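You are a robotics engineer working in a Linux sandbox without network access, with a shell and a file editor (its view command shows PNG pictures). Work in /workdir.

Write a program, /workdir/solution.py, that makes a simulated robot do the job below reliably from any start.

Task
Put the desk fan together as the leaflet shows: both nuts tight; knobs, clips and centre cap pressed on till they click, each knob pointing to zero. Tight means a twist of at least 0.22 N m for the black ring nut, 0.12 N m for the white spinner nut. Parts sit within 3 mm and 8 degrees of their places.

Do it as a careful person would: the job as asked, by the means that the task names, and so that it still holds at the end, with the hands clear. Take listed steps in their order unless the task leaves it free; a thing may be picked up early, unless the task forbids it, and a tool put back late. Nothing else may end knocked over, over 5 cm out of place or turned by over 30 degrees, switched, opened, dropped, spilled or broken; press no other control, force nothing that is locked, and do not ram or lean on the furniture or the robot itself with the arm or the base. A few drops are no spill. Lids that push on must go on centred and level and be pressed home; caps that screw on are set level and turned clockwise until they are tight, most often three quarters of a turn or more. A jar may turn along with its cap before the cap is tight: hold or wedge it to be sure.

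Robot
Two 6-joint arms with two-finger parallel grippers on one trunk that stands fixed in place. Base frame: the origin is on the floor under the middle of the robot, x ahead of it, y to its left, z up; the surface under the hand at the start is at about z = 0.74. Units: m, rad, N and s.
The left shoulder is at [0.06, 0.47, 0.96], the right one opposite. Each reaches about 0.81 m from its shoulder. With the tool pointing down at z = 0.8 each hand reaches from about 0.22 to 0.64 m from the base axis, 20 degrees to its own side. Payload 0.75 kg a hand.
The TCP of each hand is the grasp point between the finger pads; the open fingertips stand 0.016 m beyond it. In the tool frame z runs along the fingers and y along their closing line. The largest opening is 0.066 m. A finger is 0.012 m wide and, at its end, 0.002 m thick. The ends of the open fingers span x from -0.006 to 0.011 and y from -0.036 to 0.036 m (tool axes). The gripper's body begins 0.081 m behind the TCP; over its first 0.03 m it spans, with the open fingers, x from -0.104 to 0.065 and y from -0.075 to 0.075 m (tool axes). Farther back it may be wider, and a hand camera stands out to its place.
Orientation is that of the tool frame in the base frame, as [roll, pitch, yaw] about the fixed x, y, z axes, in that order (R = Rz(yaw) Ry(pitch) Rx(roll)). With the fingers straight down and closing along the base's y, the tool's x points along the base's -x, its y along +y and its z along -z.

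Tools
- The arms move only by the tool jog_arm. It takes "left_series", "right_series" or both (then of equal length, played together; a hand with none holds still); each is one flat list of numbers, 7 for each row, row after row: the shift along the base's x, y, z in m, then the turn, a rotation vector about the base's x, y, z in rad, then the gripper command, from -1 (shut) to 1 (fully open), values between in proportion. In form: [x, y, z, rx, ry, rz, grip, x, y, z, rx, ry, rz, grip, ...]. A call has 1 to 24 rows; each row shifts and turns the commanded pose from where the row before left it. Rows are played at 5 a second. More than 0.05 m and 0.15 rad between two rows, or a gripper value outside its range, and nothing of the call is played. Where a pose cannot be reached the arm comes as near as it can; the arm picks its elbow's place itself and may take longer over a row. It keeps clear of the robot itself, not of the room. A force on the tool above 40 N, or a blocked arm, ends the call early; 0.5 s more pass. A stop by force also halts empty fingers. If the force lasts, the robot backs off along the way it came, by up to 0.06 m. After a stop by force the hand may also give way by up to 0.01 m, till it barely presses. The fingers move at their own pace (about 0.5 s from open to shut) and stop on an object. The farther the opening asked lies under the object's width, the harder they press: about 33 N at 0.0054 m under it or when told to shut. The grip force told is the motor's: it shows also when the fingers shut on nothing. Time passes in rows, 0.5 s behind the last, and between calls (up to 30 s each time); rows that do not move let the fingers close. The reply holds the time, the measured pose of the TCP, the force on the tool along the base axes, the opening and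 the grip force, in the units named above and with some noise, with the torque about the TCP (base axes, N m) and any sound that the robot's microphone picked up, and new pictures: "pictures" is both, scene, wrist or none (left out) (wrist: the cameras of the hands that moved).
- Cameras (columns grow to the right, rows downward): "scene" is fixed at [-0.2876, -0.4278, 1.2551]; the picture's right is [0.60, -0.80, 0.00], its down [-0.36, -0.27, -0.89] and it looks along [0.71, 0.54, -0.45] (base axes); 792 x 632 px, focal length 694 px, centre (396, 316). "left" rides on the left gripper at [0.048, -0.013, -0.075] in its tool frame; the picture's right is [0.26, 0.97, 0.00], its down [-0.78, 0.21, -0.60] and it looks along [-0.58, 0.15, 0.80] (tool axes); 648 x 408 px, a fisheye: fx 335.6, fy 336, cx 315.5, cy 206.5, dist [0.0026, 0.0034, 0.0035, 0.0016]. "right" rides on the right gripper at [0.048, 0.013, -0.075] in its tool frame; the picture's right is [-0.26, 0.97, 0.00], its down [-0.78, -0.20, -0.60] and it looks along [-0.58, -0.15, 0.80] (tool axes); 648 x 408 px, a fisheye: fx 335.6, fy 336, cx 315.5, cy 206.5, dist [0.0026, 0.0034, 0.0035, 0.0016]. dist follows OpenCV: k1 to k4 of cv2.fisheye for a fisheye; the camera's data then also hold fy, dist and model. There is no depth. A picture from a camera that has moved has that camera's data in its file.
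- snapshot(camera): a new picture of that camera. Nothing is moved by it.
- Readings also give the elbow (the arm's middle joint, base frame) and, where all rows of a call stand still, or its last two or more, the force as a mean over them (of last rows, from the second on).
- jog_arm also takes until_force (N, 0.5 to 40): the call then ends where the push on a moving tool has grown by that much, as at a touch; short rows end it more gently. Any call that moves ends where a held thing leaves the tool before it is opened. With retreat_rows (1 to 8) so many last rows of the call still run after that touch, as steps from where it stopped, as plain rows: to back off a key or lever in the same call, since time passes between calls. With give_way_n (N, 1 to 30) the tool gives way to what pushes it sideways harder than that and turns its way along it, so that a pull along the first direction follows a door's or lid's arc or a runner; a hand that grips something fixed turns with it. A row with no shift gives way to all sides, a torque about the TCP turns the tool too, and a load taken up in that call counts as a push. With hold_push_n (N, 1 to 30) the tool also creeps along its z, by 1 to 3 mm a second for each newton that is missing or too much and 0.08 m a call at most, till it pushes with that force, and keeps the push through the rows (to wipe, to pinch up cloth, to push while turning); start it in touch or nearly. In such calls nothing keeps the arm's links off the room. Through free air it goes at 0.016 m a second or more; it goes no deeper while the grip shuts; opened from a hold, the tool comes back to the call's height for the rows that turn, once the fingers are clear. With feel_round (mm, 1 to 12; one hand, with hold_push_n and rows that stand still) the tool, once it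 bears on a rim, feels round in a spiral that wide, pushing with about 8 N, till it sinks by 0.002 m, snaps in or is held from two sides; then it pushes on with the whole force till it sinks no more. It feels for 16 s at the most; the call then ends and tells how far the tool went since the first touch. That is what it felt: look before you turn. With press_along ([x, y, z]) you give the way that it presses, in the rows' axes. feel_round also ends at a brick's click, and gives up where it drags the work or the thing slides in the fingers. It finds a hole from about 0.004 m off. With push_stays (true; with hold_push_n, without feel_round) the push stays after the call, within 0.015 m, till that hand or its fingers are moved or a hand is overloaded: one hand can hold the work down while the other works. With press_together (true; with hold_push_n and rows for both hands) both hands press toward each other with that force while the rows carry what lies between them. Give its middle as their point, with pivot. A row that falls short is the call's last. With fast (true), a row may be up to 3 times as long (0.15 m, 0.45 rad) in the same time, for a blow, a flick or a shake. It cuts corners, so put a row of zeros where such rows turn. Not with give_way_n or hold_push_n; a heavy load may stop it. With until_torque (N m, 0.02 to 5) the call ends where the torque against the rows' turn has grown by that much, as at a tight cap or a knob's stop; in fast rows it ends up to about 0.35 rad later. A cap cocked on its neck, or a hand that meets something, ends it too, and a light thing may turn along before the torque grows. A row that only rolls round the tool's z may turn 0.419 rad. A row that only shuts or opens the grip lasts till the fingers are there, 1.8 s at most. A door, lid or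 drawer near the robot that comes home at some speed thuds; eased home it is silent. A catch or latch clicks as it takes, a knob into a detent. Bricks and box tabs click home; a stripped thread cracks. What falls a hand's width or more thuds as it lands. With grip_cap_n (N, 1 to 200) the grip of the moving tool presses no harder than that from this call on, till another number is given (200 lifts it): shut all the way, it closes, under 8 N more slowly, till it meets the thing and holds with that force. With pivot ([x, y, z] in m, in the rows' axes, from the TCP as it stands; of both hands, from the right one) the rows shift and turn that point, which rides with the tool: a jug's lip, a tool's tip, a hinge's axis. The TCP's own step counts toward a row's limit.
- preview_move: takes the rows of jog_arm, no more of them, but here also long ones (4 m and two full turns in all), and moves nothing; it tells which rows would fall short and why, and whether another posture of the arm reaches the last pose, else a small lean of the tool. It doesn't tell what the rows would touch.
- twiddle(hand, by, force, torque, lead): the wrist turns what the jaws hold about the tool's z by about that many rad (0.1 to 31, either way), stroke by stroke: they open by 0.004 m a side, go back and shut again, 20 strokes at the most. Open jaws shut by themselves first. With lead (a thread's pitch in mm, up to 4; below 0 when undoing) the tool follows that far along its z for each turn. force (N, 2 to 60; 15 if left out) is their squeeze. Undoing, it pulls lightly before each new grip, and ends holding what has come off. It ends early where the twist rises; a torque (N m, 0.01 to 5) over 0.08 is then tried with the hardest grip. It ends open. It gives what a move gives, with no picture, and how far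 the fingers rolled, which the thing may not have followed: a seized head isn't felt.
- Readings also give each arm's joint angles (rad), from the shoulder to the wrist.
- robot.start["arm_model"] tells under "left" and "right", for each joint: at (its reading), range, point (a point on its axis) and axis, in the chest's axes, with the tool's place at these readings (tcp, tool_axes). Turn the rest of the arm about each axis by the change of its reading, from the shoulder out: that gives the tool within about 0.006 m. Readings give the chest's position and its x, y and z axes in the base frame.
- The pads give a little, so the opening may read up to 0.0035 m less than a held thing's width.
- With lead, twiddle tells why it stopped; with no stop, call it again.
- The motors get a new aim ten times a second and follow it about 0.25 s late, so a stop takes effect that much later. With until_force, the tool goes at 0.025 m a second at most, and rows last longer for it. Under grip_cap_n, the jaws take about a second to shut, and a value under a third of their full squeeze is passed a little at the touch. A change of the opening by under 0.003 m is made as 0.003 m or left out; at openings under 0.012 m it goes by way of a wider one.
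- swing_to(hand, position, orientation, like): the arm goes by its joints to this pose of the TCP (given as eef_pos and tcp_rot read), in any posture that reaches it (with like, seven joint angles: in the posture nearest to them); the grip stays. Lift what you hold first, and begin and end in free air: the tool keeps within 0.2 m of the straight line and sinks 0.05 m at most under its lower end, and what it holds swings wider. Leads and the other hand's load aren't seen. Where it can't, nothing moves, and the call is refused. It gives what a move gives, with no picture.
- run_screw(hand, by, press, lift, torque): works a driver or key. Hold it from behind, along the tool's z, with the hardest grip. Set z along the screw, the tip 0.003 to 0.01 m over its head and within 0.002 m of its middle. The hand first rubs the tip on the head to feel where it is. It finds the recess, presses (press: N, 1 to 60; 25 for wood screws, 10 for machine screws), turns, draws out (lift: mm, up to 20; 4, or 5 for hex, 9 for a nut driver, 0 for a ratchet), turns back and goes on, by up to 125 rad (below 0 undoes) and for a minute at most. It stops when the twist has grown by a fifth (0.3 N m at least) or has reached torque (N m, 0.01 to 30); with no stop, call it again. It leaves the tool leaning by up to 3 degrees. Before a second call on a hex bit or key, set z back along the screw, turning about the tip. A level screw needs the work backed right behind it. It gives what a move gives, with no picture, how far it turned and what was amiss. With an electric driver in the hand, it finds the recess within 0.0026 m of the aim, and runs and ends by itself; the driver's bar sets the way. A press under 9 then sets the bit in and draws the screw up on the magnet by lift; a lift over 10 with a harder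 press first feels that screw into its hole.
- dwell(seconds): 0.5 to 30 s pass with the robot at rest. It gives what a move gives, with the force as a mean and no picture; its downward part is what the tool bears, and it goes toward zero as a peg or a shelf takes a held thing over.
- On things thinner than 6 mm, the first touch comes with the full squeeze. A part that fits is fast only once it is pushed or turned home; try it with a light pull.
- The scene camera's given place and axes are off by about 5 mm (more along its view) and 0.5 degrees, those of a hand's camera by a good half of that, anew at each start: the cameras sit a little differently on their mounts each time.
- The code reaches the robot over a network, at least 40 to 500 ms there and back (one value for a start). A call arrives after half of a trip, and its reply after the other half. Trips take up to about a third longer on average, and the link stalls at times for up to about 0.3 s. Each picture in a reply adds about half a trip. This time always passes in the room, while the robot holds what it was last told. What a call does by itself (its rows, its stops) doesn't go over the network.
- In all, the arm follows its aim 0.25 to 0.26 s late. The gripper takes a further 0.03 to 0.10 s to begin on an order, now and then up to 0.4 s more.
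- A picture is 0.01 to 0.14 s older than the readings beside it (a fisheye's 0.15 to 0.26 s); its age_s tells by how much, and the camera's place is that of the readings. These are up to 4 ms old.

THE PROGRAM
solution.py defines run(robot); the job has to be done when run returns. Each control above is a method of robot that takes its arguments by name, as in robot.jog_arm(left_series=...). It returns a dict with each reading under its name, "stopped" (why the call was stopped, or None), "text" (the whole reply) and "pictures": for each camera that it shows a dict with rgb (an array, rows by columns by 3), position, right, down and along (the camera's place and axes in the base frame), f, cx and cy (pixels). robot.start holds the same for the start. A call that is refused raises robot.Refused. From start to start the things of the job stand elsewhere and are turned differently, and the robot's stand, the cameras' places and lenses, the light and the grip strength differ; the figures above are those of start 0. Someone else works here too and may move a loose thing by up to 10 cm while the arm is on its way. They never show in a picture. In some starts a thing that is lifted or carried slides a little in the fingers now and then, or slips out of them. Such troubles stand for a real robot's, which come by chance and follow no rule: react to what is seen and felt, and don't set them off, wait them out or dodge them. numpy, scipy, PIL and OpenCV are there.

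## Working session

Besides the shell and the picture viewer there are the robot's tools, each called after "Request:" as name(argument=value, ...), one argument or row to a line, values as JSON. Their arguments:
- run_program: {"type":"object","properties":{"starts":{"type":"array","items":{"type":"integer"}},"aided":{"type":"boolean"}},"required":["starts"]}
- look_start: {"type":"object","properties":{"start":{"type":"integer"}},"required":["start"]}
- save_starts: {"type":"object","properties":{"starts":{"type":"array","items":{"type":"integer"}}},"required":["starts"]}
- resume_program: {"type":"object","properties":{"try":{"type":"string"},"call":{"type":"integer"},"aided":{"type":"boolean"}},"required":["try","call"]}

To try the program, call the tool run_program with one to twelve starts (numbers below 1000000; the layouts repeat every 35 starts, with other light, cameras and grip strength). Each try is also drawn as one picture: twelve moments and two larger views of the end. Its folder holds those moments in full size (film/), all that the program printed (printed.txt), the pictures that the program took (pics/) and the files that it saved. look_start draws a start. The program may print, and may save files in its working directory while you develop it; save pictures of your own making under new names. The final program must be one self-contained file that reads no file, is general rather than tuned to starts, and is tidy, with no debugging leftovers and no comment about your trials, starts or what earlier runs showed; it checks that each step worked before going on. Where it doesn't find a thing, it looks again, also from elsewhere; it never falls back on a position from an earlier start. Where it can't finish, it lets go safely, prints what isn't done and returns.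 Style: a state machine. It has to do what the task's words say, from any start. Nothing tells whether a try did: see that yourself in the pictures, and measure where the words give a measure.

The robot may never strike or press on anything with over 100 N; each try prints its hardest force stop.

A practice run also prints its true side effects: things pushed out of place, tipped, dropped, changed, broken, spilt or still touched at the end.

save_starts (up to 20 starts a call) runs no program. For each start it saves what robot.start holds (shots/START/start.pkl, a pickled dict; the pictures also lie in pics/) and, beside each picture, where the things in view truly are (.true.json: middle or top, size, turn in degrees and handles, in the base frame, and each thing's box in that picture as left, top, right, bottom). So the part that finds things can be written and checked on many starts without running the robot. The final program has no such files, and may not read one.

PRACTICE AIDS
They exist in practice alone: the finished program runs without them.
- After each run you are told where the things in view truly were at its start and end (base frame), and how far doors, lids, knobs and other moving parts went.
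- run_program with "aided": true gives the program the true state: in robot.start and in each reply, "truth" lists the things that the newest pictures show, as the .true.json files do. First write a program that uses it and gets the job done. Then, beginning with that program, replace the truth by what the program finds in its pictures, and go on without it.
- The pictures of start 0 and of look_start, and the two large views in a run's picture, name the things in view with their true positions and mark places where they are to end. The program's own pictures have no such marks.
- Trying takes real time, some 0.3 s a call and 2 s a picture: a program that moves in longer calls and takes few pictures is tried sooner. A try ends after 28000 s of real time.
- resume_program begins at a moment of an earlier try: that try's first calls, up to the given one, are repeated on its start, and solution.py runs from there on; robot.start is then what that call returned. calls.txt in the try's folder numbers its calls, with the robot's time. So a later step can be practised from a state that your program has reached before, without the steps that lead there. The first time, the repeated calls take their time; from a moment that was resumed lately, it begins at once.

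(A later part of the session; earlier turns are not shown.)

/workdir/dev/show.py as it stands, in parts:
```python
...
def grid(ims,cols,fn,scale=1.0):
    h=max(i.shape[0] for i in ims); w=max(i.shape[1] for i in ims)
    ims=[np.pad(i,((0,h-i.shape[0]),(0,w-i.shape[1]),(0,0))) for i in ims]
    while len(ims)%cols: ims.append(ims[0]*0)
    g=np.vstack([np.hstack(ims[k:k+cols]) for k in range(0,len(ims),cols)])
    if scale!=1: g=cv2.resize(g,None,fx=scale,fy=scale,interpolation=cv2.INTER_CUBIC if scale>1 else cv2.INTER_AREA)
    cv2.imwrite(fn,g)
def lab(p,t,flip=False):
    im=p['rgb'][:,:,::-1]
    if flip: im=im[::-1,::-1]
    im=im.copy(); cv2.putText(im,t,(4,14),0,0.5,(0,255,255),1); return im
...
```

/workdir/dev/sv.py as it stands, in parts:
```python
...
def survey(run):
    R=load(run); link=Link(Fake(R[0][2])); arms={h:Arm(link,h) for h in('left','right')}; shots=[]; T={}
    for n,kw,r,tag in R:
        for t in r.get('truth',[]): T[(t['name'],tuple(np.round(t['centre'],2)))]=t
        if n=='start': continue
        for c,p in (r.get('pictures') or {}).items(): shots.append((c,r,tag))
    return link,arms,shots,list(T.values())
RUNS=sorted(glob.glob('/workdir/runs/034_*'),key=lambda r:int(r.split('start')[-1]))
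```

```bash
cd /workdir; cat src/f_arm.py
```

```text
from e_parts import *  # BUILD-DROP

# ----------------------------------------------------------------------------------------------
# One arm: its linkage, what its readings miss, and moves that allow for the joints' friction.
# Joints: waist, shoulder, elbow, forearm roll, wrist pitch, wrist twist.
# ----------------------------------------------------------------------------------------------

UPPER_ARM, ELBOW_STEP, FOREARM, HAND_LENGTH = 0.3, 0.05955, 0.3, 0.2
ELBOW_REACH, ELBOW_LEAD = math.hypot(UPPER_ARM, ELBOW_STEP), math.atan2(ELBOW_STEP, UPPER_ARM)
JOINT_RANGE = np.array([(-2.6, -1.2, ELBOW_LEAD + 0.24, -2.0, 0.3, -2.95), (2.6, 1.15, 2.75, 2.0, 2.1, 2.95)])
DOWN = np.diag([-1.0, 1.0, -1.0])
FULL_GAP = 0.066
WRIST_DROOP = 0.007
JOINT_STIFFNESS = np.array([57.0, 240.0, 220.0, 30.0, 37.0, 10.0])
SHOULDER, TWIST = np.eye(6)[[1, 5]]


class Setback(Exception):
    """A step did not go as planned."""


def turns_about(axis, angles):
    first, second = (axis + 1) % 3, (axis + 2) % 3
    result = np.zeros(np.shape(angles) + (3, 3))
    result[..., axis, axis] = 1
    result[..., first, first] = result[..., second, second] = np.cos(angles)
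    result[..., second, first], result[..., first, second] = np.sin(angles), -np.sin(angles)
    return result


def linkage(shoulder, joints):
    """The tool's poses and the elbow's places for joint angles."""
    q = np.moveaxis(np.asarray(joints, float), -1, 0)
    upper = turns_about(2, q[0]) @ turns_about(1, q[1])
    lower = upper @ turns_about(1, q[2])
    elbow = shoulder + upper @ np.array([ELBOW_STEP, 0, UPPER_ARM])
    tool = np.zeros(q[0].shape + (4, 4))
    tool[..., :3, :3] = lower @ turns_about(2, q[3]) @ turns_about(1, q[4]) @ turns_about(2, q[5])
    tool[..., :3, 3] = elbow + lower[..., 2] * FOREARM + tool[..., :3, 2] * HAND_LENGTH
    tool[..., 3, 3] = 1
    return tool, elbow


def joint_angles(shoulder, tool):
    """The joint angles for the tool's poses; the elbow comes out straight beyond the reach."""
    x, y, z = np.moveaxis(tool[..., :3, 3] - tool[..., :3, 2] * HAND_LENGTH - shoulder, -1, 0)
    square = x ** 2 + y ** 2 + z ** 2
    bend = np.arccos(np.clip((square - ELBOW_REACH ** 2 - FOREARM ** 2) / (2 * ELBOW_REACH * FOREARM), -1, 1))
    waist = np.arctan2(y, x)
    slope = np.arctan2(np.hypot(x, y), z) - np.arctan2(FOREARM * np.sin(bend), ELBOW_REACH + FOREARM * np.cos(bend))
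    wrist = np.swapaxes(turns_about(2, waist) @ turns_about(1, slope + bend), -1, -2) @ tool[..., :3, :3]
    return np.stack([waist, slope - ELBOW_LEAD, bend + ELBOW_LEAD, np.arctan2(wrist[..., 1, 2], wrist[..., 0, 2]),
                     np.arccos(np.clip(wrist[..., 2, 2], -1, 1)), np.arctan2(wrist[..., 2, 1], -wrist[..., 2, 0])], -1)


def wrist_droop(joints):
    """How far the hand's weight turns the wrist beyond its readings."""
    slope, roll, pitch = joints[..., 1] + joints[..., 2], joints[..., 3], joints[..., 4]
    droop = np.zeros(np.shape(joints))
    droop[..., 3] = -np.sin(slope) * np.sin(pitch) * np.sin(roll)
    droop[..., 4] = np.sin(slope) * np.cos(pitch) * np.cos(roll) + np.cos(slope) * np.sin(pitch)
    return droop * WRIST_DROOP


def friction_lag(joints):
    """How far each joint's command stands from it after a move toward lesser and greater angles."""
    forearm = FOREARM * math.sin(joints[1] + joints[2])
    reach = ELBOW_REACH * math.sin(joints[1] + ELBOW_LEAD) + forearm
    sag = np.array([0, -39 * reach, -34 * forearm, 0, 0, 0])
    band = np.array([2, max(35 * reach - 2.5, 4), 7, 3, 3.2, 2.4])
    return (sag - band) * 1e-3, (sag + band) * 1e-3


def hand_turn(yaw, lean):
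    """Fingers down, the camera looking toward the yaw, and the tips swung that way by the lean."""
    return turns_about(2, yaw) @ turns_about(1, -np.asarray(lean)) @ DOWN


def straight(first, last, count):
    step = difference(last, first)
    return np.array([nudged(first, step * (k + 1) / count) for k in range(count)])


class Link:
    """The robot, with its latest readings."""

    def __init__(self, robot):
        self.robot, self.latest = robot, robot.start

    def call(self, control, **arguments):
        try:
            reply = getattr(self.robot, control)(**arguments)
        except self.robot.Refused as refusal:
            raise Setback(f"{control} was refused: {refusal}")
        if "left_eef_pos" in reply:
            self.latest = reply
        return reply


class Arm:
    def __init__(self, link, name):
        self.link, self.name = link, name
        self.side = 1 if name == "left" else -1
        start = link.robot.start
        self.shoulder = np.array(start["arm_model"][name]["point"][1]) + np.round(start["chest position"], 3)
        self.errors = np.r_[np.zeros(8), 4 * MM]
        self.mount = inverse(self.read_pose()) @ View(start["pictures"][name]).pose
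        self.aim = joint_angles(self.shoulder, pose(self.reading("eef_pos") + 7 * MM * UP, DOWN))
        self.opening = FULL_GAP

    def reading(self, name):
        return np.array(self.link.latest[f"{self.name}_{name}"], float)

    def read_pose(self):
        return pose(self.reading("eef_pos"), Rotation.from_euler("xyz", self.reading("tcp_rot")).as_matrix())

    @property
    def joints(self):
        return joint_angles(self.shoulder, self.read_pose())

    @property
    def gap(self):
        return float(self.reading("finger_gap"))

    @property
    def grip_command(self):
        return float(np.clip(2 * self.opening / FULL_GAP - 1, -1, 1))

    @property
    def tool(self):
        return self.tool_at(self.joints)

    def tool_at(self, joints, errors=None):
        """Where the tool truly is at these readings."""
        errors = self.errors if errors is None else errors
        return linkage(self.shoulder + errors[6:], joints + errors[:6] + wrist_droop(joints))[0]

    def joints_for(self, tool):
        joints = joint_angles(self.shoulder + self.errors[6:], tool)
        joints = joints - self.errors[:6] - wrist_droop(joints)
        joints[..., 5] = wrap(joints[..., 5])
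        return joints

    def slack(self, joints):
        """How far the joints are from their nearest limit."""
        return np.minimum(joints - JOINT_RANGE[0], JOINT_RANGE[1] - joints).min(-1)

    def rows_to(self, aims, pace):
        """Rows that take the command through these joint angles, at most `pace` metres each."""
        rows, here = [], self.aim
        for aim in aims:
            for count in range(1, 200):
                tools = linkage(self.shoulder, np.linspace(here, aim, count + 1))[0]
                steps = np.array([difference(b, a) for a, b in zip(tools, tools[1:])])
                if norm(steps[:, :3], axis=1).max() <= pace and norm(steps[:, 3:], axis=1).max() <= 0.145:
                    break
            rows += [[*map(float, step), self.grip_command] for step in steps]
            here = aim
        return rows

    def play(self, aims, pace=0.04, rest=0, look=False, **options):
        """Send the command through joint angles, then rest for so many rows."""
        rows = self.rows_to(list(aims) + [aims[-1]] * rest, pace)
        batches = np.array_split(rows, math.ceil(len(rows) / 24))
        for number, batch in enumerate(batches, 1):
            pictures = {"pictures": "wrist"} if look and number == len(batches) else {}
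            reply = self.link.call("jog_arm", **{f"{self.name}_series": batch.ravel().tolist()}, **pictures, **options)
            if reply["stopped"]:
                self.aim = self.joints
                return reply
        self.aim = np.array(aims[-1])
        return reply

    def lead(self, path):
        """Commands that bring the joints along a path although friction holds each one back, and
        the way that each joint goes last."""
        aims, here, ahead, ways = [], self.joints, self.aim - self.joints, np.zeros(6)
        for joints in path:
            moving = np.abs(joints - here) > 1.2e-3
            ways = np.where(moving, np.sign(joints - here), ways)
            if not aims:
                aims.append(here + np.choose(ways.astype(int) + 1, np.insert(friction_lag(here), 1, ahead, 0)))
            here = np.where(moving, joints, here)
            aims.append(here + np.choose(ways.astype(int) + 1, np.insert(friction_lag(here), 1, ahead, 0)))
        return aims, ways

    def follow(self, path, free=True, **options):
        """Go along a path of joint angles.  Where the hand comes to rest in free air, that tells
        where its command truly stands."""
        aims, ways = self.lead(path)
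        reply = self.play(aims, **options)
        if free and options.get("rest") and not reply["stopped"]:
            low, high = friction_lag(self.joints)
            ahead = self.aim - self.joints
            self.aim += 0.5 * (np.choose(ways.astype(int) + 1, [low, np.clip(ahead, low, high), high]) - ahead)
        return reply

    def line(self, first, last):
        """Joint angles along a straight move of the tool."""
        step = difference(last, first)
        count = math.ceil(max(norm(step[:3]) / 0.03, norm(step[3:]) / 0.13, 1))
        return list(self.joints_for(straight(first, last, count)))

    def move(self, target, **options):
        return self.follow(self.line(self.tool, target), **options)

    def rates(self, joints, held):
        """How a frame that rides with the tool moves with each joint."""
        here = self.tool_at(joints) @ held
        return np.array([difference(tool @ held, here) for tool in self.tool_at(joints + 1e-6 * np.eye(6))]).T / 1e-6

    def settle(self, target, held=np.eye(4), tolerance=0.5 * MM, height=1.2 * MM, lever=0.02):
        """Bring a frame that rides with the tool onto the target.  The wrist does the fine part,
        which leaves the friction of the big joints undisturbed."""
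        for _ in range(7):
            miss = difference(target, self.tool @ held)
            if norm(miss[:2]) > 3.5 * MM or abs(miss[2]) > height or norm(miss[3:]) > 1.5 * DEG:
                self.move(target @ inverse(held), rest=1, pace=0.012)
            elif math.hypot(*miss[:2], miss[5] * lever) > tolerance:
                step = np.linalg.solve(self.rates(self.joints, held)[[0, 1, 5], 3:], miss[[0, 1, 5]])
                self.follow([self.joints + np.r_[0, 0, 0, step]], rest=1)
            else:
                break

    def relax(self, **options):
        """Take the command back to where the hand is, so that it presses on nothing."""
        return self.play([self.joints + np.mean(friction_lag(self.joints), 0)], pace=0.01, **options)

    def bear(self, held, force, rest=2, **options):
        """Push straight down with the held frame, with this force beyond the shoulder's friction."""
        joints = self.joints
        low, high = friction_lag(joints)
        load = self.rates(joints, held)[2] * -force / JOINT_STIFFNESS
        return self.play([joints + np.where(SHOULDER * force > 0, high, (low + high) / 2) + load], pace=0.005, rest=rest,
                         **options)

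    def feel(self, held, push=4, width=3):
        """Feel round for the hole.  The command creeps meanwhile; the load tells where to."""
        reply = self.play([self.aim], rest=1, hold_push_n=push, feel_round=width, press_along=[0, 0, -1])
        if not reply["stopped"]:
            load = self.rates(self.joints, held)[:3].T @ -self.reading("contact_force") / JOINT_STIFFNESS
            self.aim = self.joints + np.mean(friction_lag(self.joints), 0) + load
        return reply

    def roll(self, angle, rest=1, **options):
        """Turn the last joint alone."""
        count = math.ceil(abs(angle) / 0.4)
        step = linkage(self.shoulder, self.aim)[0][:3, 2] * angle / max(count, 1)
        rows = [[0, 0, 0, *step, self.grip_command]] * count + [[0] * 6 + [self.grip_command]] * rest
        reply = self.link.call("jog_arm", **{f"{self.name}_series": np.ravel(rows).tolist()}, **options)
        self.aim = self.joints if reply["stopped"] else self.aim + TWIST * angle
        return reply

    def grip(self, opening, rest=2, **options):
        self.opening = opening
        return self.play([self.aim], rest=rest, **options)

    def view(self, reply):
        view = View(reply["pictures"][self.name])
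        view.arm, view.joints, view.gap = self, self.joints, self.gap
        return self.locate(view)

    def locate(self, view):
        view.pose = self.tool_at(view.joints) @ self.mount
        mask_fingers(view, self.mount, view.gap)
        return view

    def look(self):
        return self.view(self.link.call("snapshot", camera=self.name))
```

```bash
cd /workdir; cat dev/xp.py dev/sv.py dev/t_cal.py dev/t_map.py dev/base.py dev/show.py dev/lay.py; cat solution.py
```

```text
"""experiment harness (aided)"""
import sys; sys.path.insert(0,'/workdir/dev'); sys.path.insert(0,'/workdir/src')
from base import Rec, extra, truth, load
from f_arm import *
from scipy.optimize import least_squares
import pickle, os
np.set_printoptions(precision=2,suppress=True,linewidth=200)
NAMES={'stand':('desk fan stand',(0,-22,72)),'white guard':('small white guard',(0,0,24.5)),'teal guard':('small teal guard',(0,0,22)),'propeller':('small orange propeller',(5.5,1.5,10)),
 'spacer':('hub spacer',(0,0,4.2)),'speed knob':('black speed knob',(0,0,8)),'timer knob':('red timer knob',(0,0,8)),'ring nut':('black ring nut',(0,0,5)),'spinner nut':('white spinner nut',(0,0,7.3)),'clip':('rim clip',(0,0,6.3)),'cap':('centre cap',(0,0,7))}
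BODIES={k.name:k.body for k in(STAND,SPEED_KNOB,TIMER_KNOB,WHITE_GUARD,RING_NUT,SPACER,PROPELLER,SPINNER_NUT,TEAL_GUARD,CLIP,CAP)}; BODIES['cap']=CAP.body
U=np.array([1e3]*3+[57.3]*3)
class X:
    def __init__(s,robot):
        s.robot=Rec(robot)
        if len(robot.start.get('pictures') or {})<3:
            d=pickle.load(open(f'/workdir/shots/{start_no()%35}/start.pkl','rb')); d.pop('truth',None); robot.start=s.robot.start={**d,**robot.start,'pictures':d['pictures']}
        s.link=Link(s.robot); s.arms={h:Arm(s.link,h) for h in('left','right')}; s.T={}; s.note(robot.start)
        call=s.link.call
        def c(control,**kw):
            r=call(control,**kw); s.note(r); return r
        s.link.call=c
    def note(s,r):
        for k,(n,c) in NAMES.items():
            t=truth(r,n)
            if t: s.T[k]=t
    def tp(s,k,i=0):
        t=s.T[k][i]; R=rot_z(t['yaw']*DEG); return pose(np.array(t['centre'])-R@np.array(NAMES[k][1])*MM,R)
    def say(s,a,t='',*keys):
        r=s.link.latest; T=a.tool
        print(f"[{s.robot.n}] {t} t={r['time_s']} p={T[:3,3]*1e3} F={r[a.name+'_contact_force']} M={r[a.name+'_torque']} gap={a.gap*1e3:.1f} gf={r[a.name+'_gripper_force']} {extra(r)}")
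        for k in keys: print('     ',k,[(t['centre'],t['yaw'],t['tilt']) for t in s.T[k]])
    def tt(s,a,*keys):
        s.link.call('snapshot',camera=a.name); print('     ',*[(k,[(t['centre'],t['yaw'],t['tilt']) for t in s.T[k]]) for k in keys])
    def travel(s,a,target,z=0.985,**kw):
        def raised_(T):
            T=T.copy(); T[2,3]=max(T[2,3],z)
            for i in range(60):
                if a.joints_for(T)[2]>JOINT_RANGE[0,2]+0.05: break
                T[:2,3]-=unit(T[:2,3]-a.shoulder[:2])*0.003
            return T
        here=a.tool; A_,B=raised_(here),raised_(target)
        assert a.slack(a.joints_for(target))>-0.05,a.joints_for(target)
        r=a.follow(a.line(here,A_)+[a.joints_for(B)]+a.line(B,target),**{'rest':2,**kw})
        if r['stopped']: s.say(a,'STOP in travel')
        return r
    def park(s,a): s.travel(a,pose([0.28,0.42*a.side,1.02],DOWN),rest=0)
    def settle(s,a,target,held=np.eye(4),quiet=True,**kw):
        n=s.robot.n; a.settle(target,held,**kw)
        if not quiet: print('   settle',s.robot.n-n,difference(target,a.tool@held)*U)
    def both(s,a,k,held,S,stack,seat,t='',sd=(.0015,.0015,.0015,.04,.04,.04),v=None,reach=0):
        v=v or a.look(); kf=max((s.fit(v,k,a.tool@held@round_about(y),sd,blockers=[(stack,inverse(v.pose)@S)]) for y in ((-6,-3,0,3,6) if 'guard' in k else (0,))),key=lambda f:f.support)
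        f=s.fit(v,stack,S,(.003,.003,.002,.01,.01,.03),blockers=[(BODIES[k],kf.where)],reach=reach)
        print('  ',t,'dS',difference(f.world,S)*U,round(f.support,2),f.count,'part-seat',difference(kf.world,f.world@seat)*U,round(kf.support,2),kf.count,[(t['centre'],t['yaw'],t['tilt']) for t in s.T[k]][:1])
        return f.world,inverse(a.tool)@kf.world
    def fit(s,v,k,W,sd=(.003,.003,.001,.003,.003,.05),reach=0,blockers=(),spreads=(4,3,2,1.5,1,.8,.8)):
        w=inverse(v.pose)@W; b=BODIES[k] if isinstance(k,str) else k; w2=slide(v,b,w,reach,blockers)[1] if reach else w
        f=fit_edges(v,b,w2,w,spread_of(sd[:3],sd[3:],v.pose[:3,:3].T),blockers,spreads); f.world=v.pose@f.where; return f
    def view_pose(s,a,target,dist,yaw,lean,look=(-0.35,0.14,0.92)):
        R=hand_turn(yaw,lean); l=unit(np.array(look)*[1,a.side,1]); return pose(np.array(target)-R@(l*dist+a.mount[:3,3]),R)
    def calibrate(s):
        S=s.tp('stand'); S[2,3]=0.748
        for a in s.arms.values(): s.park(a)
        for a in s.arms.values():
            r=s.travel(a,pose([0.42,0.2*a.side,0.97],DOWN),look=True)
            a.mount,sup=fit_mount(View(r['pictures'][a.name]),a.mount,a.gap); O=[]
            az=heading(S[:3,3]-a.shoulder)
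            for dist,dy,lean in((.27,0,.2),(.27,-.9,.1),(.27,.9,.1),(.33,0,.55),(.27,-.5,.45),(.27,.5,.45),(.26,1.5,0),(.26,-1.5,0),(.33,0,.1)):
                T=s.view_pose(a,S[:3,3]+[0,0,.06],dist,az+dy,lean)
                if a.slack(a.joints_for(T))<0 or T[2,3]<0.93: continue
                v=a.view(s.travel(a,T,z=0.95,look=True)); w=slide(v,BODIES['stand'],inverse(v.pose)@S,45)[1]
                f=fit_edges(v,BODIES['stand'],w,w,spread_of(0.012,0.06),spreads=(6,4,4,3,2,1.5,1,.8))
                if f.support>0.55: O.append((v.joints,f))
            def res(x): return np.concatenate([x[:6]/.04,(x[6:]-[0,0,.004])/.002]+[np.linalg.cholesky(np.linalg.inv(f.covariance+spread_of(0.0003,0.002))).T@difference(inverse(a.tool_at(q,x)@a.mount)@S,f.where) for q,f in O])
            o=least_squares(res,np.zeros(9),x_scale=.01); a.errors=o.x; print(a.name,'mount',round(sup,2),len(O),'errors',o.x[:6]/DEG,o.x[6:]*1e3,round(o.cost))
            s.park(a)
    def save(s,name): pickle.dump((s.T,{h:{k:v for k,v in a.__dict__.items() if k!='link'} for h,a in s.arms.items()},getattr(s,'keep',None)),open(f'/workdir/view/{name}.pkl','wb')); print('saved',name,'at call',s.robot.n)
    def load(s,name,resync=False):
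        s.T,d,s.keep=pickle.load(open(f'/workdir/view/{name}.pkl','rb'))
        for h,a in s.arms.items():
            a.__dict__.update(d[h])
            if resync: a.aim=a.joints+np.mean(friction_lag(a.joints),0)
        s.note(s.robot.start)
    def fingers(s,a): return ()
    def hover(s,a,G,h): return pose([0,0,h])@G
    def pick(s,a,k,W,G,opening,h=0.035,blockers=(),sd=(.004,.004,.001,.003,.003,.1),lift=0.03,hover=0.012):
        """G: tool pose in the part frame"""
        a.opening=opening
        v=a.view(s.travel(a,pose([0,0,h])@W@G,look=True)); f=s.fit(v,k,W,sd,reach=20,blockers=blockers)
        print('  refit',k,difference(f.world,W)*U,round(f.support,2),f.count); W=f.world
        s.settle(a,pose([0,0,hover])@W@G,height=.003,quiet=False); a.move(W@G,rest=1,pace=0.012); s.settle(a,W@G,tolerance=.001,quiet=False)
        before=inverse(a.tool)@W
        v=a.view(a.grip(0,rest=3,look=True)); s.say(a,'shut')
        v=a.view(a.move(pose([0,0,lift])@a.tool,rest=2,look=True,pace=0.02))
        f=s.fit(v,k,a.tool@before,(.002,.002,.002,.03,.03,.05)); held=inverse(a.tool)@f.world
        print('  inhand',difference(held,before)*U,round(f.support,2),f.count,'held',held[:3,3]*1e3)
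        return held
    def screw(s,a,k,S,st,z,grip_z,width,light,tight,way=1,n=12):
        """z: height of the nut's underside over the stand's origin"""
        for i in range(n):
            a.grip(width+0.012,rest=1,grip_cap_n=200); a.relax(); r=a.roll(-way*2.7-a.joints[5],rest=2,pictures='wrist'); v=a.view(r)
            f=s.fit(v,st,S,(.003,.003,.002,.01,.01,.05),blockers=[(BODIES[k],inverse(v.pose)@S@pose([0,0,z]))]); S=f.world
            g=s.fit(v,k,S@pose([0,0,z]),(.0004,.0004,.001,.003,.003,.001),blockers=[(st,f.where)]); d=inverse(S)@g.world; z=d[2,3]
            T=pose(g.world[:3,3]+S[:3,2]*(grip_z+.016),turn_between(a.tool[:3,2],-S[:3,2])@a.tool[:3,:3]); c=s.robot.n; a.settle(T,tolerance=.0006,height=.0012); c=s.robot.n-c
            e=difference(T,a.tool)*U; a.grip(0,rest=2,grip_cap_n=light); a.bear(np.eye(4),1.5,rest=0); q=a.joints[5]
            r=a.roll(way*5.3,until_torque=0.08); s.link.call('snapshot',camera=a.name)
            print(f'stroke z={z*1e3:.1f} sup {f.support:.2f} {g.support:.2f} settle {c}',e[:5],f'by {a.joints[5]-q:.2f} t={r["time_s"]}',(a.tool-T)[:3,3]*1e3,r[a.name+'_torque'],r[a.name+'_gripper_force'],extra(r)[:40],*[(t['centre'],t['yaw']) for t in s.T[k]+s.T['stand']])
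            if r['stopped']: break
            z-=0.0008
        a.grip(0,rest=2,grip_cap_n=200); a.bear(np.eye(4),6,rest=1)
        for i in range(8):
            m=way*a.reading('torque')[2]; s.link.call('snapshot',camera=a.name); print('  tighten',round(a.joints[5],3),m,extra(s.link.latest),*[(t['centre'],t['yaw']) for t in s.T[k]+s.T['stand']])
            if m>=tight: break
            a.roll(way*np.clip((tight+0.05-m)/7,0.01,0.05),rest=1)
        a.relax(); a.grip(width+0.012)
        return S
    def thread(s,a,k,held,S,st,entry,yaw,sd=(.001,.001,.001,.02,.02,.001),clear=0.156,name=None,depth=0.004,feel=True):
        seat=pose([0,0,entry],rot_z(yaw)); T=lambda h:pose([0,0,h])@S@seat; h=max(clear-entry,0.012)
        v=a.view(s.travel(a,T(h)@inverse(held),z=0.97,look=True)); S,held=s.both(a,k,held,S,st,seat,'high',v=v,reach=10,sd=sd)
        s.settle(a,T(0.004),held,height=.002,tolerance=.001,quiet=False); S,held=s.both(a,k,held,S,st,seat,'low',sd=sd)
        s.settle(a,T(0.003),held,height=.0015,tolerance=.0005,quiet=False)
        if name: s.keep=(S,held,seat); s.save(name)
        a.move(T(-depth)@inverse(held),free=False,rest=1,pace=.003); e=difference(a.tool@held,T(0))*U; s.say(a,'plain'); print(e)
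        if e[2]>-depth*500 and feel:
            a.feel(held); s.say(a,'feel'); print(difference(a.tool@held,T(0))*U)
        return s.both(a,k,held,S,st,seat,'in',sd=sd)+(seat,)
def start_no(): return int(os.getcwd().split('start')[-1])

def moved(body,at): return body.moved(at)
def top_grip(z,yaw,lean=0,x=0,y=0): return pose([x,y,z],hand_turn(yaw,lean))@pose([-.0025,0,-.016])
"""survey data loader"""
import sys; sys.path.insert(0,'/workdir/dev'); sys.path.insert(0,'/workdir/src')
from base import load, truth
from f_arm import *
import glob
class Fake:
    class Refused(Exception): pass
    def __init__(s,start): s.start=start
def survey(run):
    R=load(run); link=Link(Fake(R[0][2])); arms={h:Arm(link,h) for h in('left','right')}; shots=[]; T={}
    for n,kw,r,tag in R:
        for t in r.get('truth',[]): T[(t['name'],tuple(np.round(t['centre'],2)))]=t
        if n=='start': continue
        for c,p in (r.get('pictures') or {}).items(): shots.append((c,r,tag))
    return link,arms,shots,list(T.values())
RUNS=sorted(glob.glob('/workdir/runs/034_*'),key=lambda r:int(r.split('start')[-1]))
from sv import *
from g_finding import *
import time,pickle
np.set_printoptions(precision=1,suppress=True,linewidth=200)
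def prep(run,verbose=True):
    link,arms,shots,T=survey(run); V=[]; t0=time.time()
    for c,r,tag in shots:
        if c=='scene': scene=View(r['pictures'][c]); continue
        link.latest=r; v=arms[c].view(r); v.tag=tag; V.append(v)
    sup=[]
    for a in arms.values():
        vs=[v for v in V if v.arm is a]
        F=[fit_mount(v,a.mount,v.gap) for v in vs[3:6]]; a.mount=max(F,key=lambda f:f[1])[0]; sup+=[round(f[1],2) for f in F]
        for v in vs: a.locate(v)
    t1=time.time(); S=find_stand([v for v in V if v.tag=='survey']); t2=time.time()
    t=[t for t in T if t['name']=='desk fan stand'][0]; R=rot_z(t['yaw']*DEG); St=pose(np.array(t['centre'])-R@[0,-.022,.072],R); U=np.array([1e3]*3+[57.3]*3)
    S2=calibrate(list(arms.values()),V,S)
    if verbose: print(run[-7:],'mount',min(sup),'stand',difference(S,St)[[0,1,5]]*U[[0,1,5]],[round(f.support,2) for f in find_stand.fits],'cal',difference(S2,St)[[0,1,5]]*U[[0,1,5]],[(v.arm.name[0],round(f.support,2)) for v,f,w in calibrate.log].__repr__().replace("'",'').replace('(','').replace(')','').replace(', ',' '),round(t1-t0),round(t2-t1),round(time.time()-t2))
    return arms,V,scene,S2,T
if __name__=='__main__':
    for run in RUNS[int(sys.argv[1])::2]:
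        try:
            arms,V,scene,S,T=prep(run); pickle.dump(({h:(a.mount,a.errors) for h,a in arms.items()},S),open(run+'/cal.pkl','wb'))
        except Setback as e: print(run,e,[round(f.support,2) for f in find_stand.fits])
from t_cal import *
from show import grid
ims=[]
for s in sys.argv[1:]:
    link,arms,shots,T=survey(f'/workdir/runs/034_start{s}'); V=[]
    for c,r,tag in shots:
        if tag!='survey': continue
        link.latest=r; V.append(arms[c].view(r))
    for v in V[3:6]+V[9:12]:
        m=overhead(v,BOARD_Z+.03); sc=standing_out(m,STAND)
        im=np.nan_to_num(np.exp(m)-12).clip(0,255).astype(np.uint8)[:,:,::-1].copy(); ims.append(im[::-1,::-1][:,130:550])
        g=np.nan_to_num(sc*127+128).clip(0,255).astype(np.uint8); ims.append(np.dstack([g]*3)[::-1,::-1][:,130:550])
grid(ims,4,'/workdir/view/a.jpg',0.8)
import numpy as np, pickle, time, os, cv2
from scipy.spatial.transform import Rotation as Rot
def Rx(a): return Rot.from_euler('x',a).as_matrix()
def Ry(a): return Rot.from_euler('y',a).as_matrix()
def Rz(a): return Rot.from_euler('z',a).as_matrix()
DOWN=np.diag([-1.,1,-1])
SIDE={'left':1,'right':-1}
def shoulder(h): return np.array([0.06,0.47*SIDE[h],0.96])
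def rot(r,h): return Rot.from_euler('xyz',r[h+'_tcp_rot']).as_matrix()
def pos(r,h): return np.array(r[h+'_eef_pos'])
def eul(R): return [float(a) for a in Rot.from_matrix(R).as_euler('xyz')]
def reach(h,p,R): return np.linalg.norm(p-R[:,2]*0.2-shoulder(h))
def campos(h): return np.array([0.048,-0.013*SIDE[h],-0.075])
class Rec:
    """records every call"""
    def __init__(s,robot):
        s.robot=robot; s.start=robot.start; s.Refused=robot.Refused; s.n=0; s.t0=time.time()
        s.f=open('rec.pkl','wb'); s.tag=''
        pickle.dump(('start',{},robot.start,''),s.f)
    def __getattr__(s,name):
        def call(**kw):
            t=time.time()
            r=getattr(s.robot,name)(**kw)
            s.n+=1; r['_real']=time.time()-t
            pickle.dump((name,kw,r,s.tag),s.f); s.f.flush()
            return r
        return call
def load(run):
    out=[]
    with open(os.path.join(run,'rec.pkl'),'rb') as f:
        while True:
            try: out.append(pickle.load(f))
            except EOFError: return out
def view_pose(h,target,dist,az,tilt,look=(-0.45,0.0,0.89)):
    R=Rz(az)@Ry(-tilt)@DOWN
    l=np.array(look,float); l[1]=0.14*SIDE[h]; l/=np.linalg.norm(l)
    return np.array(target)-R@(l*dist+campos(h)),R
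def rotvec(R): return Rot.from_matrix(R).as_rotvec()
def expm(v): return Rot.from_rotvec(v).as_matrix()
def extra(r):
    skip=('time_s','left_','right_','chest','stops so','left joints','right joints')
    return ' | '.join(l for l in r['text'].split('\n') if not l.startswith(skip))
class A:
    last=None
    def __init__(s,robot,h):
        s.robot=robot; s.h=h; s.g=1.0
        A.last=robot.start
    @property
    def p(s): return pos(A.last,s.h)
    @property
    def R(s): return rot(A.last,s.h)
    @property
    def F(s): return np.array(A.last[s.h+'_contact_force'])
    @property
    def gap(s): return A.last[s.h+'_finger_gap']
    def say(s,t=''):
        r=A.last;h=s.h
        print(f"[{s.robot.n}] {t} t={r['time_s']} p={r[h+'_eef_pos']} rot={np.round(rotvec(s.R@DOWN),3)} F={r[h+'_contact_force']} M={r[h+'_torque']} gap={r[h+'_finger_gap']} gf={r[h+'_gripper_force']} {extra(r)}")
    def jog(s,d=(0,0,0),w=(0,0,0),n=None,g=None,still=0,step=0.03,**kw):
        d=np.array(d,float); w=np.array(w,float)
        if g is not None: s.g=g
        if n is None: n=int(max(1,np.ceil(np.linalg.norm(d)/step),np.ceil(np.linalg.norm(w)/0.14)))
        while n>0:
            k=min(n,24-still); 
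            rows=[*map(float,d/n),*map(float,w/n),s.g]*k+([0,0,0,0,0,0,s.g]*still if k==n else [])
            d=d-d/n*k; w=w-w/n*k; n-=k
            A.last=s.robot.jog_arm(**{s.h+'_series':rows},**kw)
            if A.last['stopped']: break
        return A.last
    def to(s,p,R=None,tol=0.001,it=3,**kw):
        R=s.R if R is None else R
        for i in range(it):
            d=np.array(p)-s.p; w=rotvec(R@s.R.T)
            if np.linalg.norm(d)<tol and np.linalg.norm(w)<0.015: break
            s.jog(d,w,**kw)
            if A.last['stopped']: break
        return A.last
    def swing(s,p,R,**kw):
        A.last=s.robot.swing_to(hand=s.h,position=[float(x) for x in p],orientation=eul(R),**kw); return A.last
    def snap(s,cam=None):
        r=s.robot.snapshot(camera=cam or s.h); return r
    def call(s,name,**kw):
        A.last=getattr(s.robot,name)(**kw); return A.last
def gv(gap): return float(np.clip(gap/0.066*2-1,-1,1))
def truth(r,name): return [t for t in r.get('truth',[]) if t['name']==name]
import sys; sys.path.insert(0,'/workdir/dev')
from base import *
def pics(run):
    out=[]
    for i,(n,kw,r,tag) in enumerate(load(run)):
        for c,p in (r.get('pictures') or {}).items(): out.append((i,c,p,tag))
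    return out
def grid(ims,cols,fn,scale=1.0):
    h=max(i.shape[0] for i in ims); w=max(i.shape[1] for i in ims)
    ims=[np.pad(i,((0,h-i.shape[0]),(0,w-i.shape[1]),(0,0))) for i in ims]
    while len(ims)%cols: ims.append(ims[0]*0)
    g=np.vstack([np.hstack(ims[k:k+cols]) for k in range(0,len(ims),cols)])
    if scale!=1: g=cv2.resize(g,None,fx=scale,fy=scale,interpolation=cv2.INTER_CUBIC if scale>1 else cv2.INTER_AREA)
    cv2.imwrite(fn,g)
def lab(p,t,flip=False):
    im=p['rgb'][:,:,::-1]
    if flip: im=im[::-1,::-1]
    im=im.copy(); cv2.putText(im,t,(4,14),0,0.5,(0,255,255),1); return im
if __name__=='__main__':
    run=sys.argv[1]; sel=[int(a) for a in sys.argv[4:]]
    P=pics(run)
    grid([lab(p,f'{i} {t}',c!='scene') for i,c,p,t in P if i in sel],int(sys.argv[2]),'view/a.jpg',float(sys.argv[3]))
import json,glob,pickle,numpy as np
def things(s):
    d={}
    for c in ['scene','left','right']:
        for t in json.load(open(f'shots/{s}/pics/000_{c}.true.json'))['things']:
            d[(t['name'],tuple(t['centre']))]=t
    return list(d.values())
if __name__=='__main__':
  names={}
  for s in range(35):
    for t in things(s): names.setdefault(t['name'],[]).append((s,t))
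  for n,l in names.items():
    print('==',n,len(l))
    if n=='rim clip':
        for s in range(35):
            print(s,[ (t['centre'],t['tilt']) for q,t in l if q==s])
    else:
        for s,t in l: print(s,t['centre'],t['size'],t['yaw'],t['tilt'],t['foot_top_z'])
import sys; sys.path.insert(0,'/workdir/dev')
from xp import *
def run(robot):
    x=X(robot); S=x.tp('stand'); S[2,3]=0.748
    for a in x.arms.values(): x.park(a)
    x.link.call('snapshot',camera='scene')
    for a in x.arms.values():
        x.robot.tag='survey'
        for px,py,yaw,lean in((.27,.42,0,0),(.39,.43,0,0),(.51,.42,0,5),(.49,.16,-15,5),(.38,.14,-15,0),(.27,.13,-15,0)):
            x.travel(a,pose([px,py*a.side,1.0],hand_turn(yaw*a.side*DEG,lean*DEG)),look=True)
        az=heading(S[:3,3]-a.shoulder); x.robot.tag='calib'
        for dist,dy,lean in((.27,0,.2),(.27,-.9,.1),(.27,.9,.1),(.33,0,.55),(.27,-.5,.45),(.27,.5,.45),(.26,1.5,0),(.26,-1.5,0)):
            T=x.view_pose(a,S[:3,3]+[0,0,.06],dist,az+dy,lean)
            if a.slack(a.joints_for(T))<0 or T[2,3]<0.93: continue
            x.travel(a,T,z=0.95,look=True)
        x.park(a)
```

```bash
cd /workdir/dev; cat > t_scene.py <<'E'
from sv import *
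from show import grid
ims=[]
for run in RUNS[:6]:
    link,arms,shots,T=survey(run)
    for c,r,tag in shots:
        if c=='scene': ims.append(r['pictures'][c]['rgb'][:,:,::-1])
grid(ims,3,'/workdir/view/a.jpg',0.8)
E
python3 t_scene.py; python3 - <<'E'
import sys; sys.path.insert(0,'/workdir/dev')
from sv import *
from show import grid,lab
link,arms,shots,T=survey('/workdir/runs/034_start7')
grid([lab(r['pictures'][c],c,True) for c,r,tag in shots if tag=='survey'],3,'/workdir/view/b.jpg',0.9)
E
```

```text
(no output)
```

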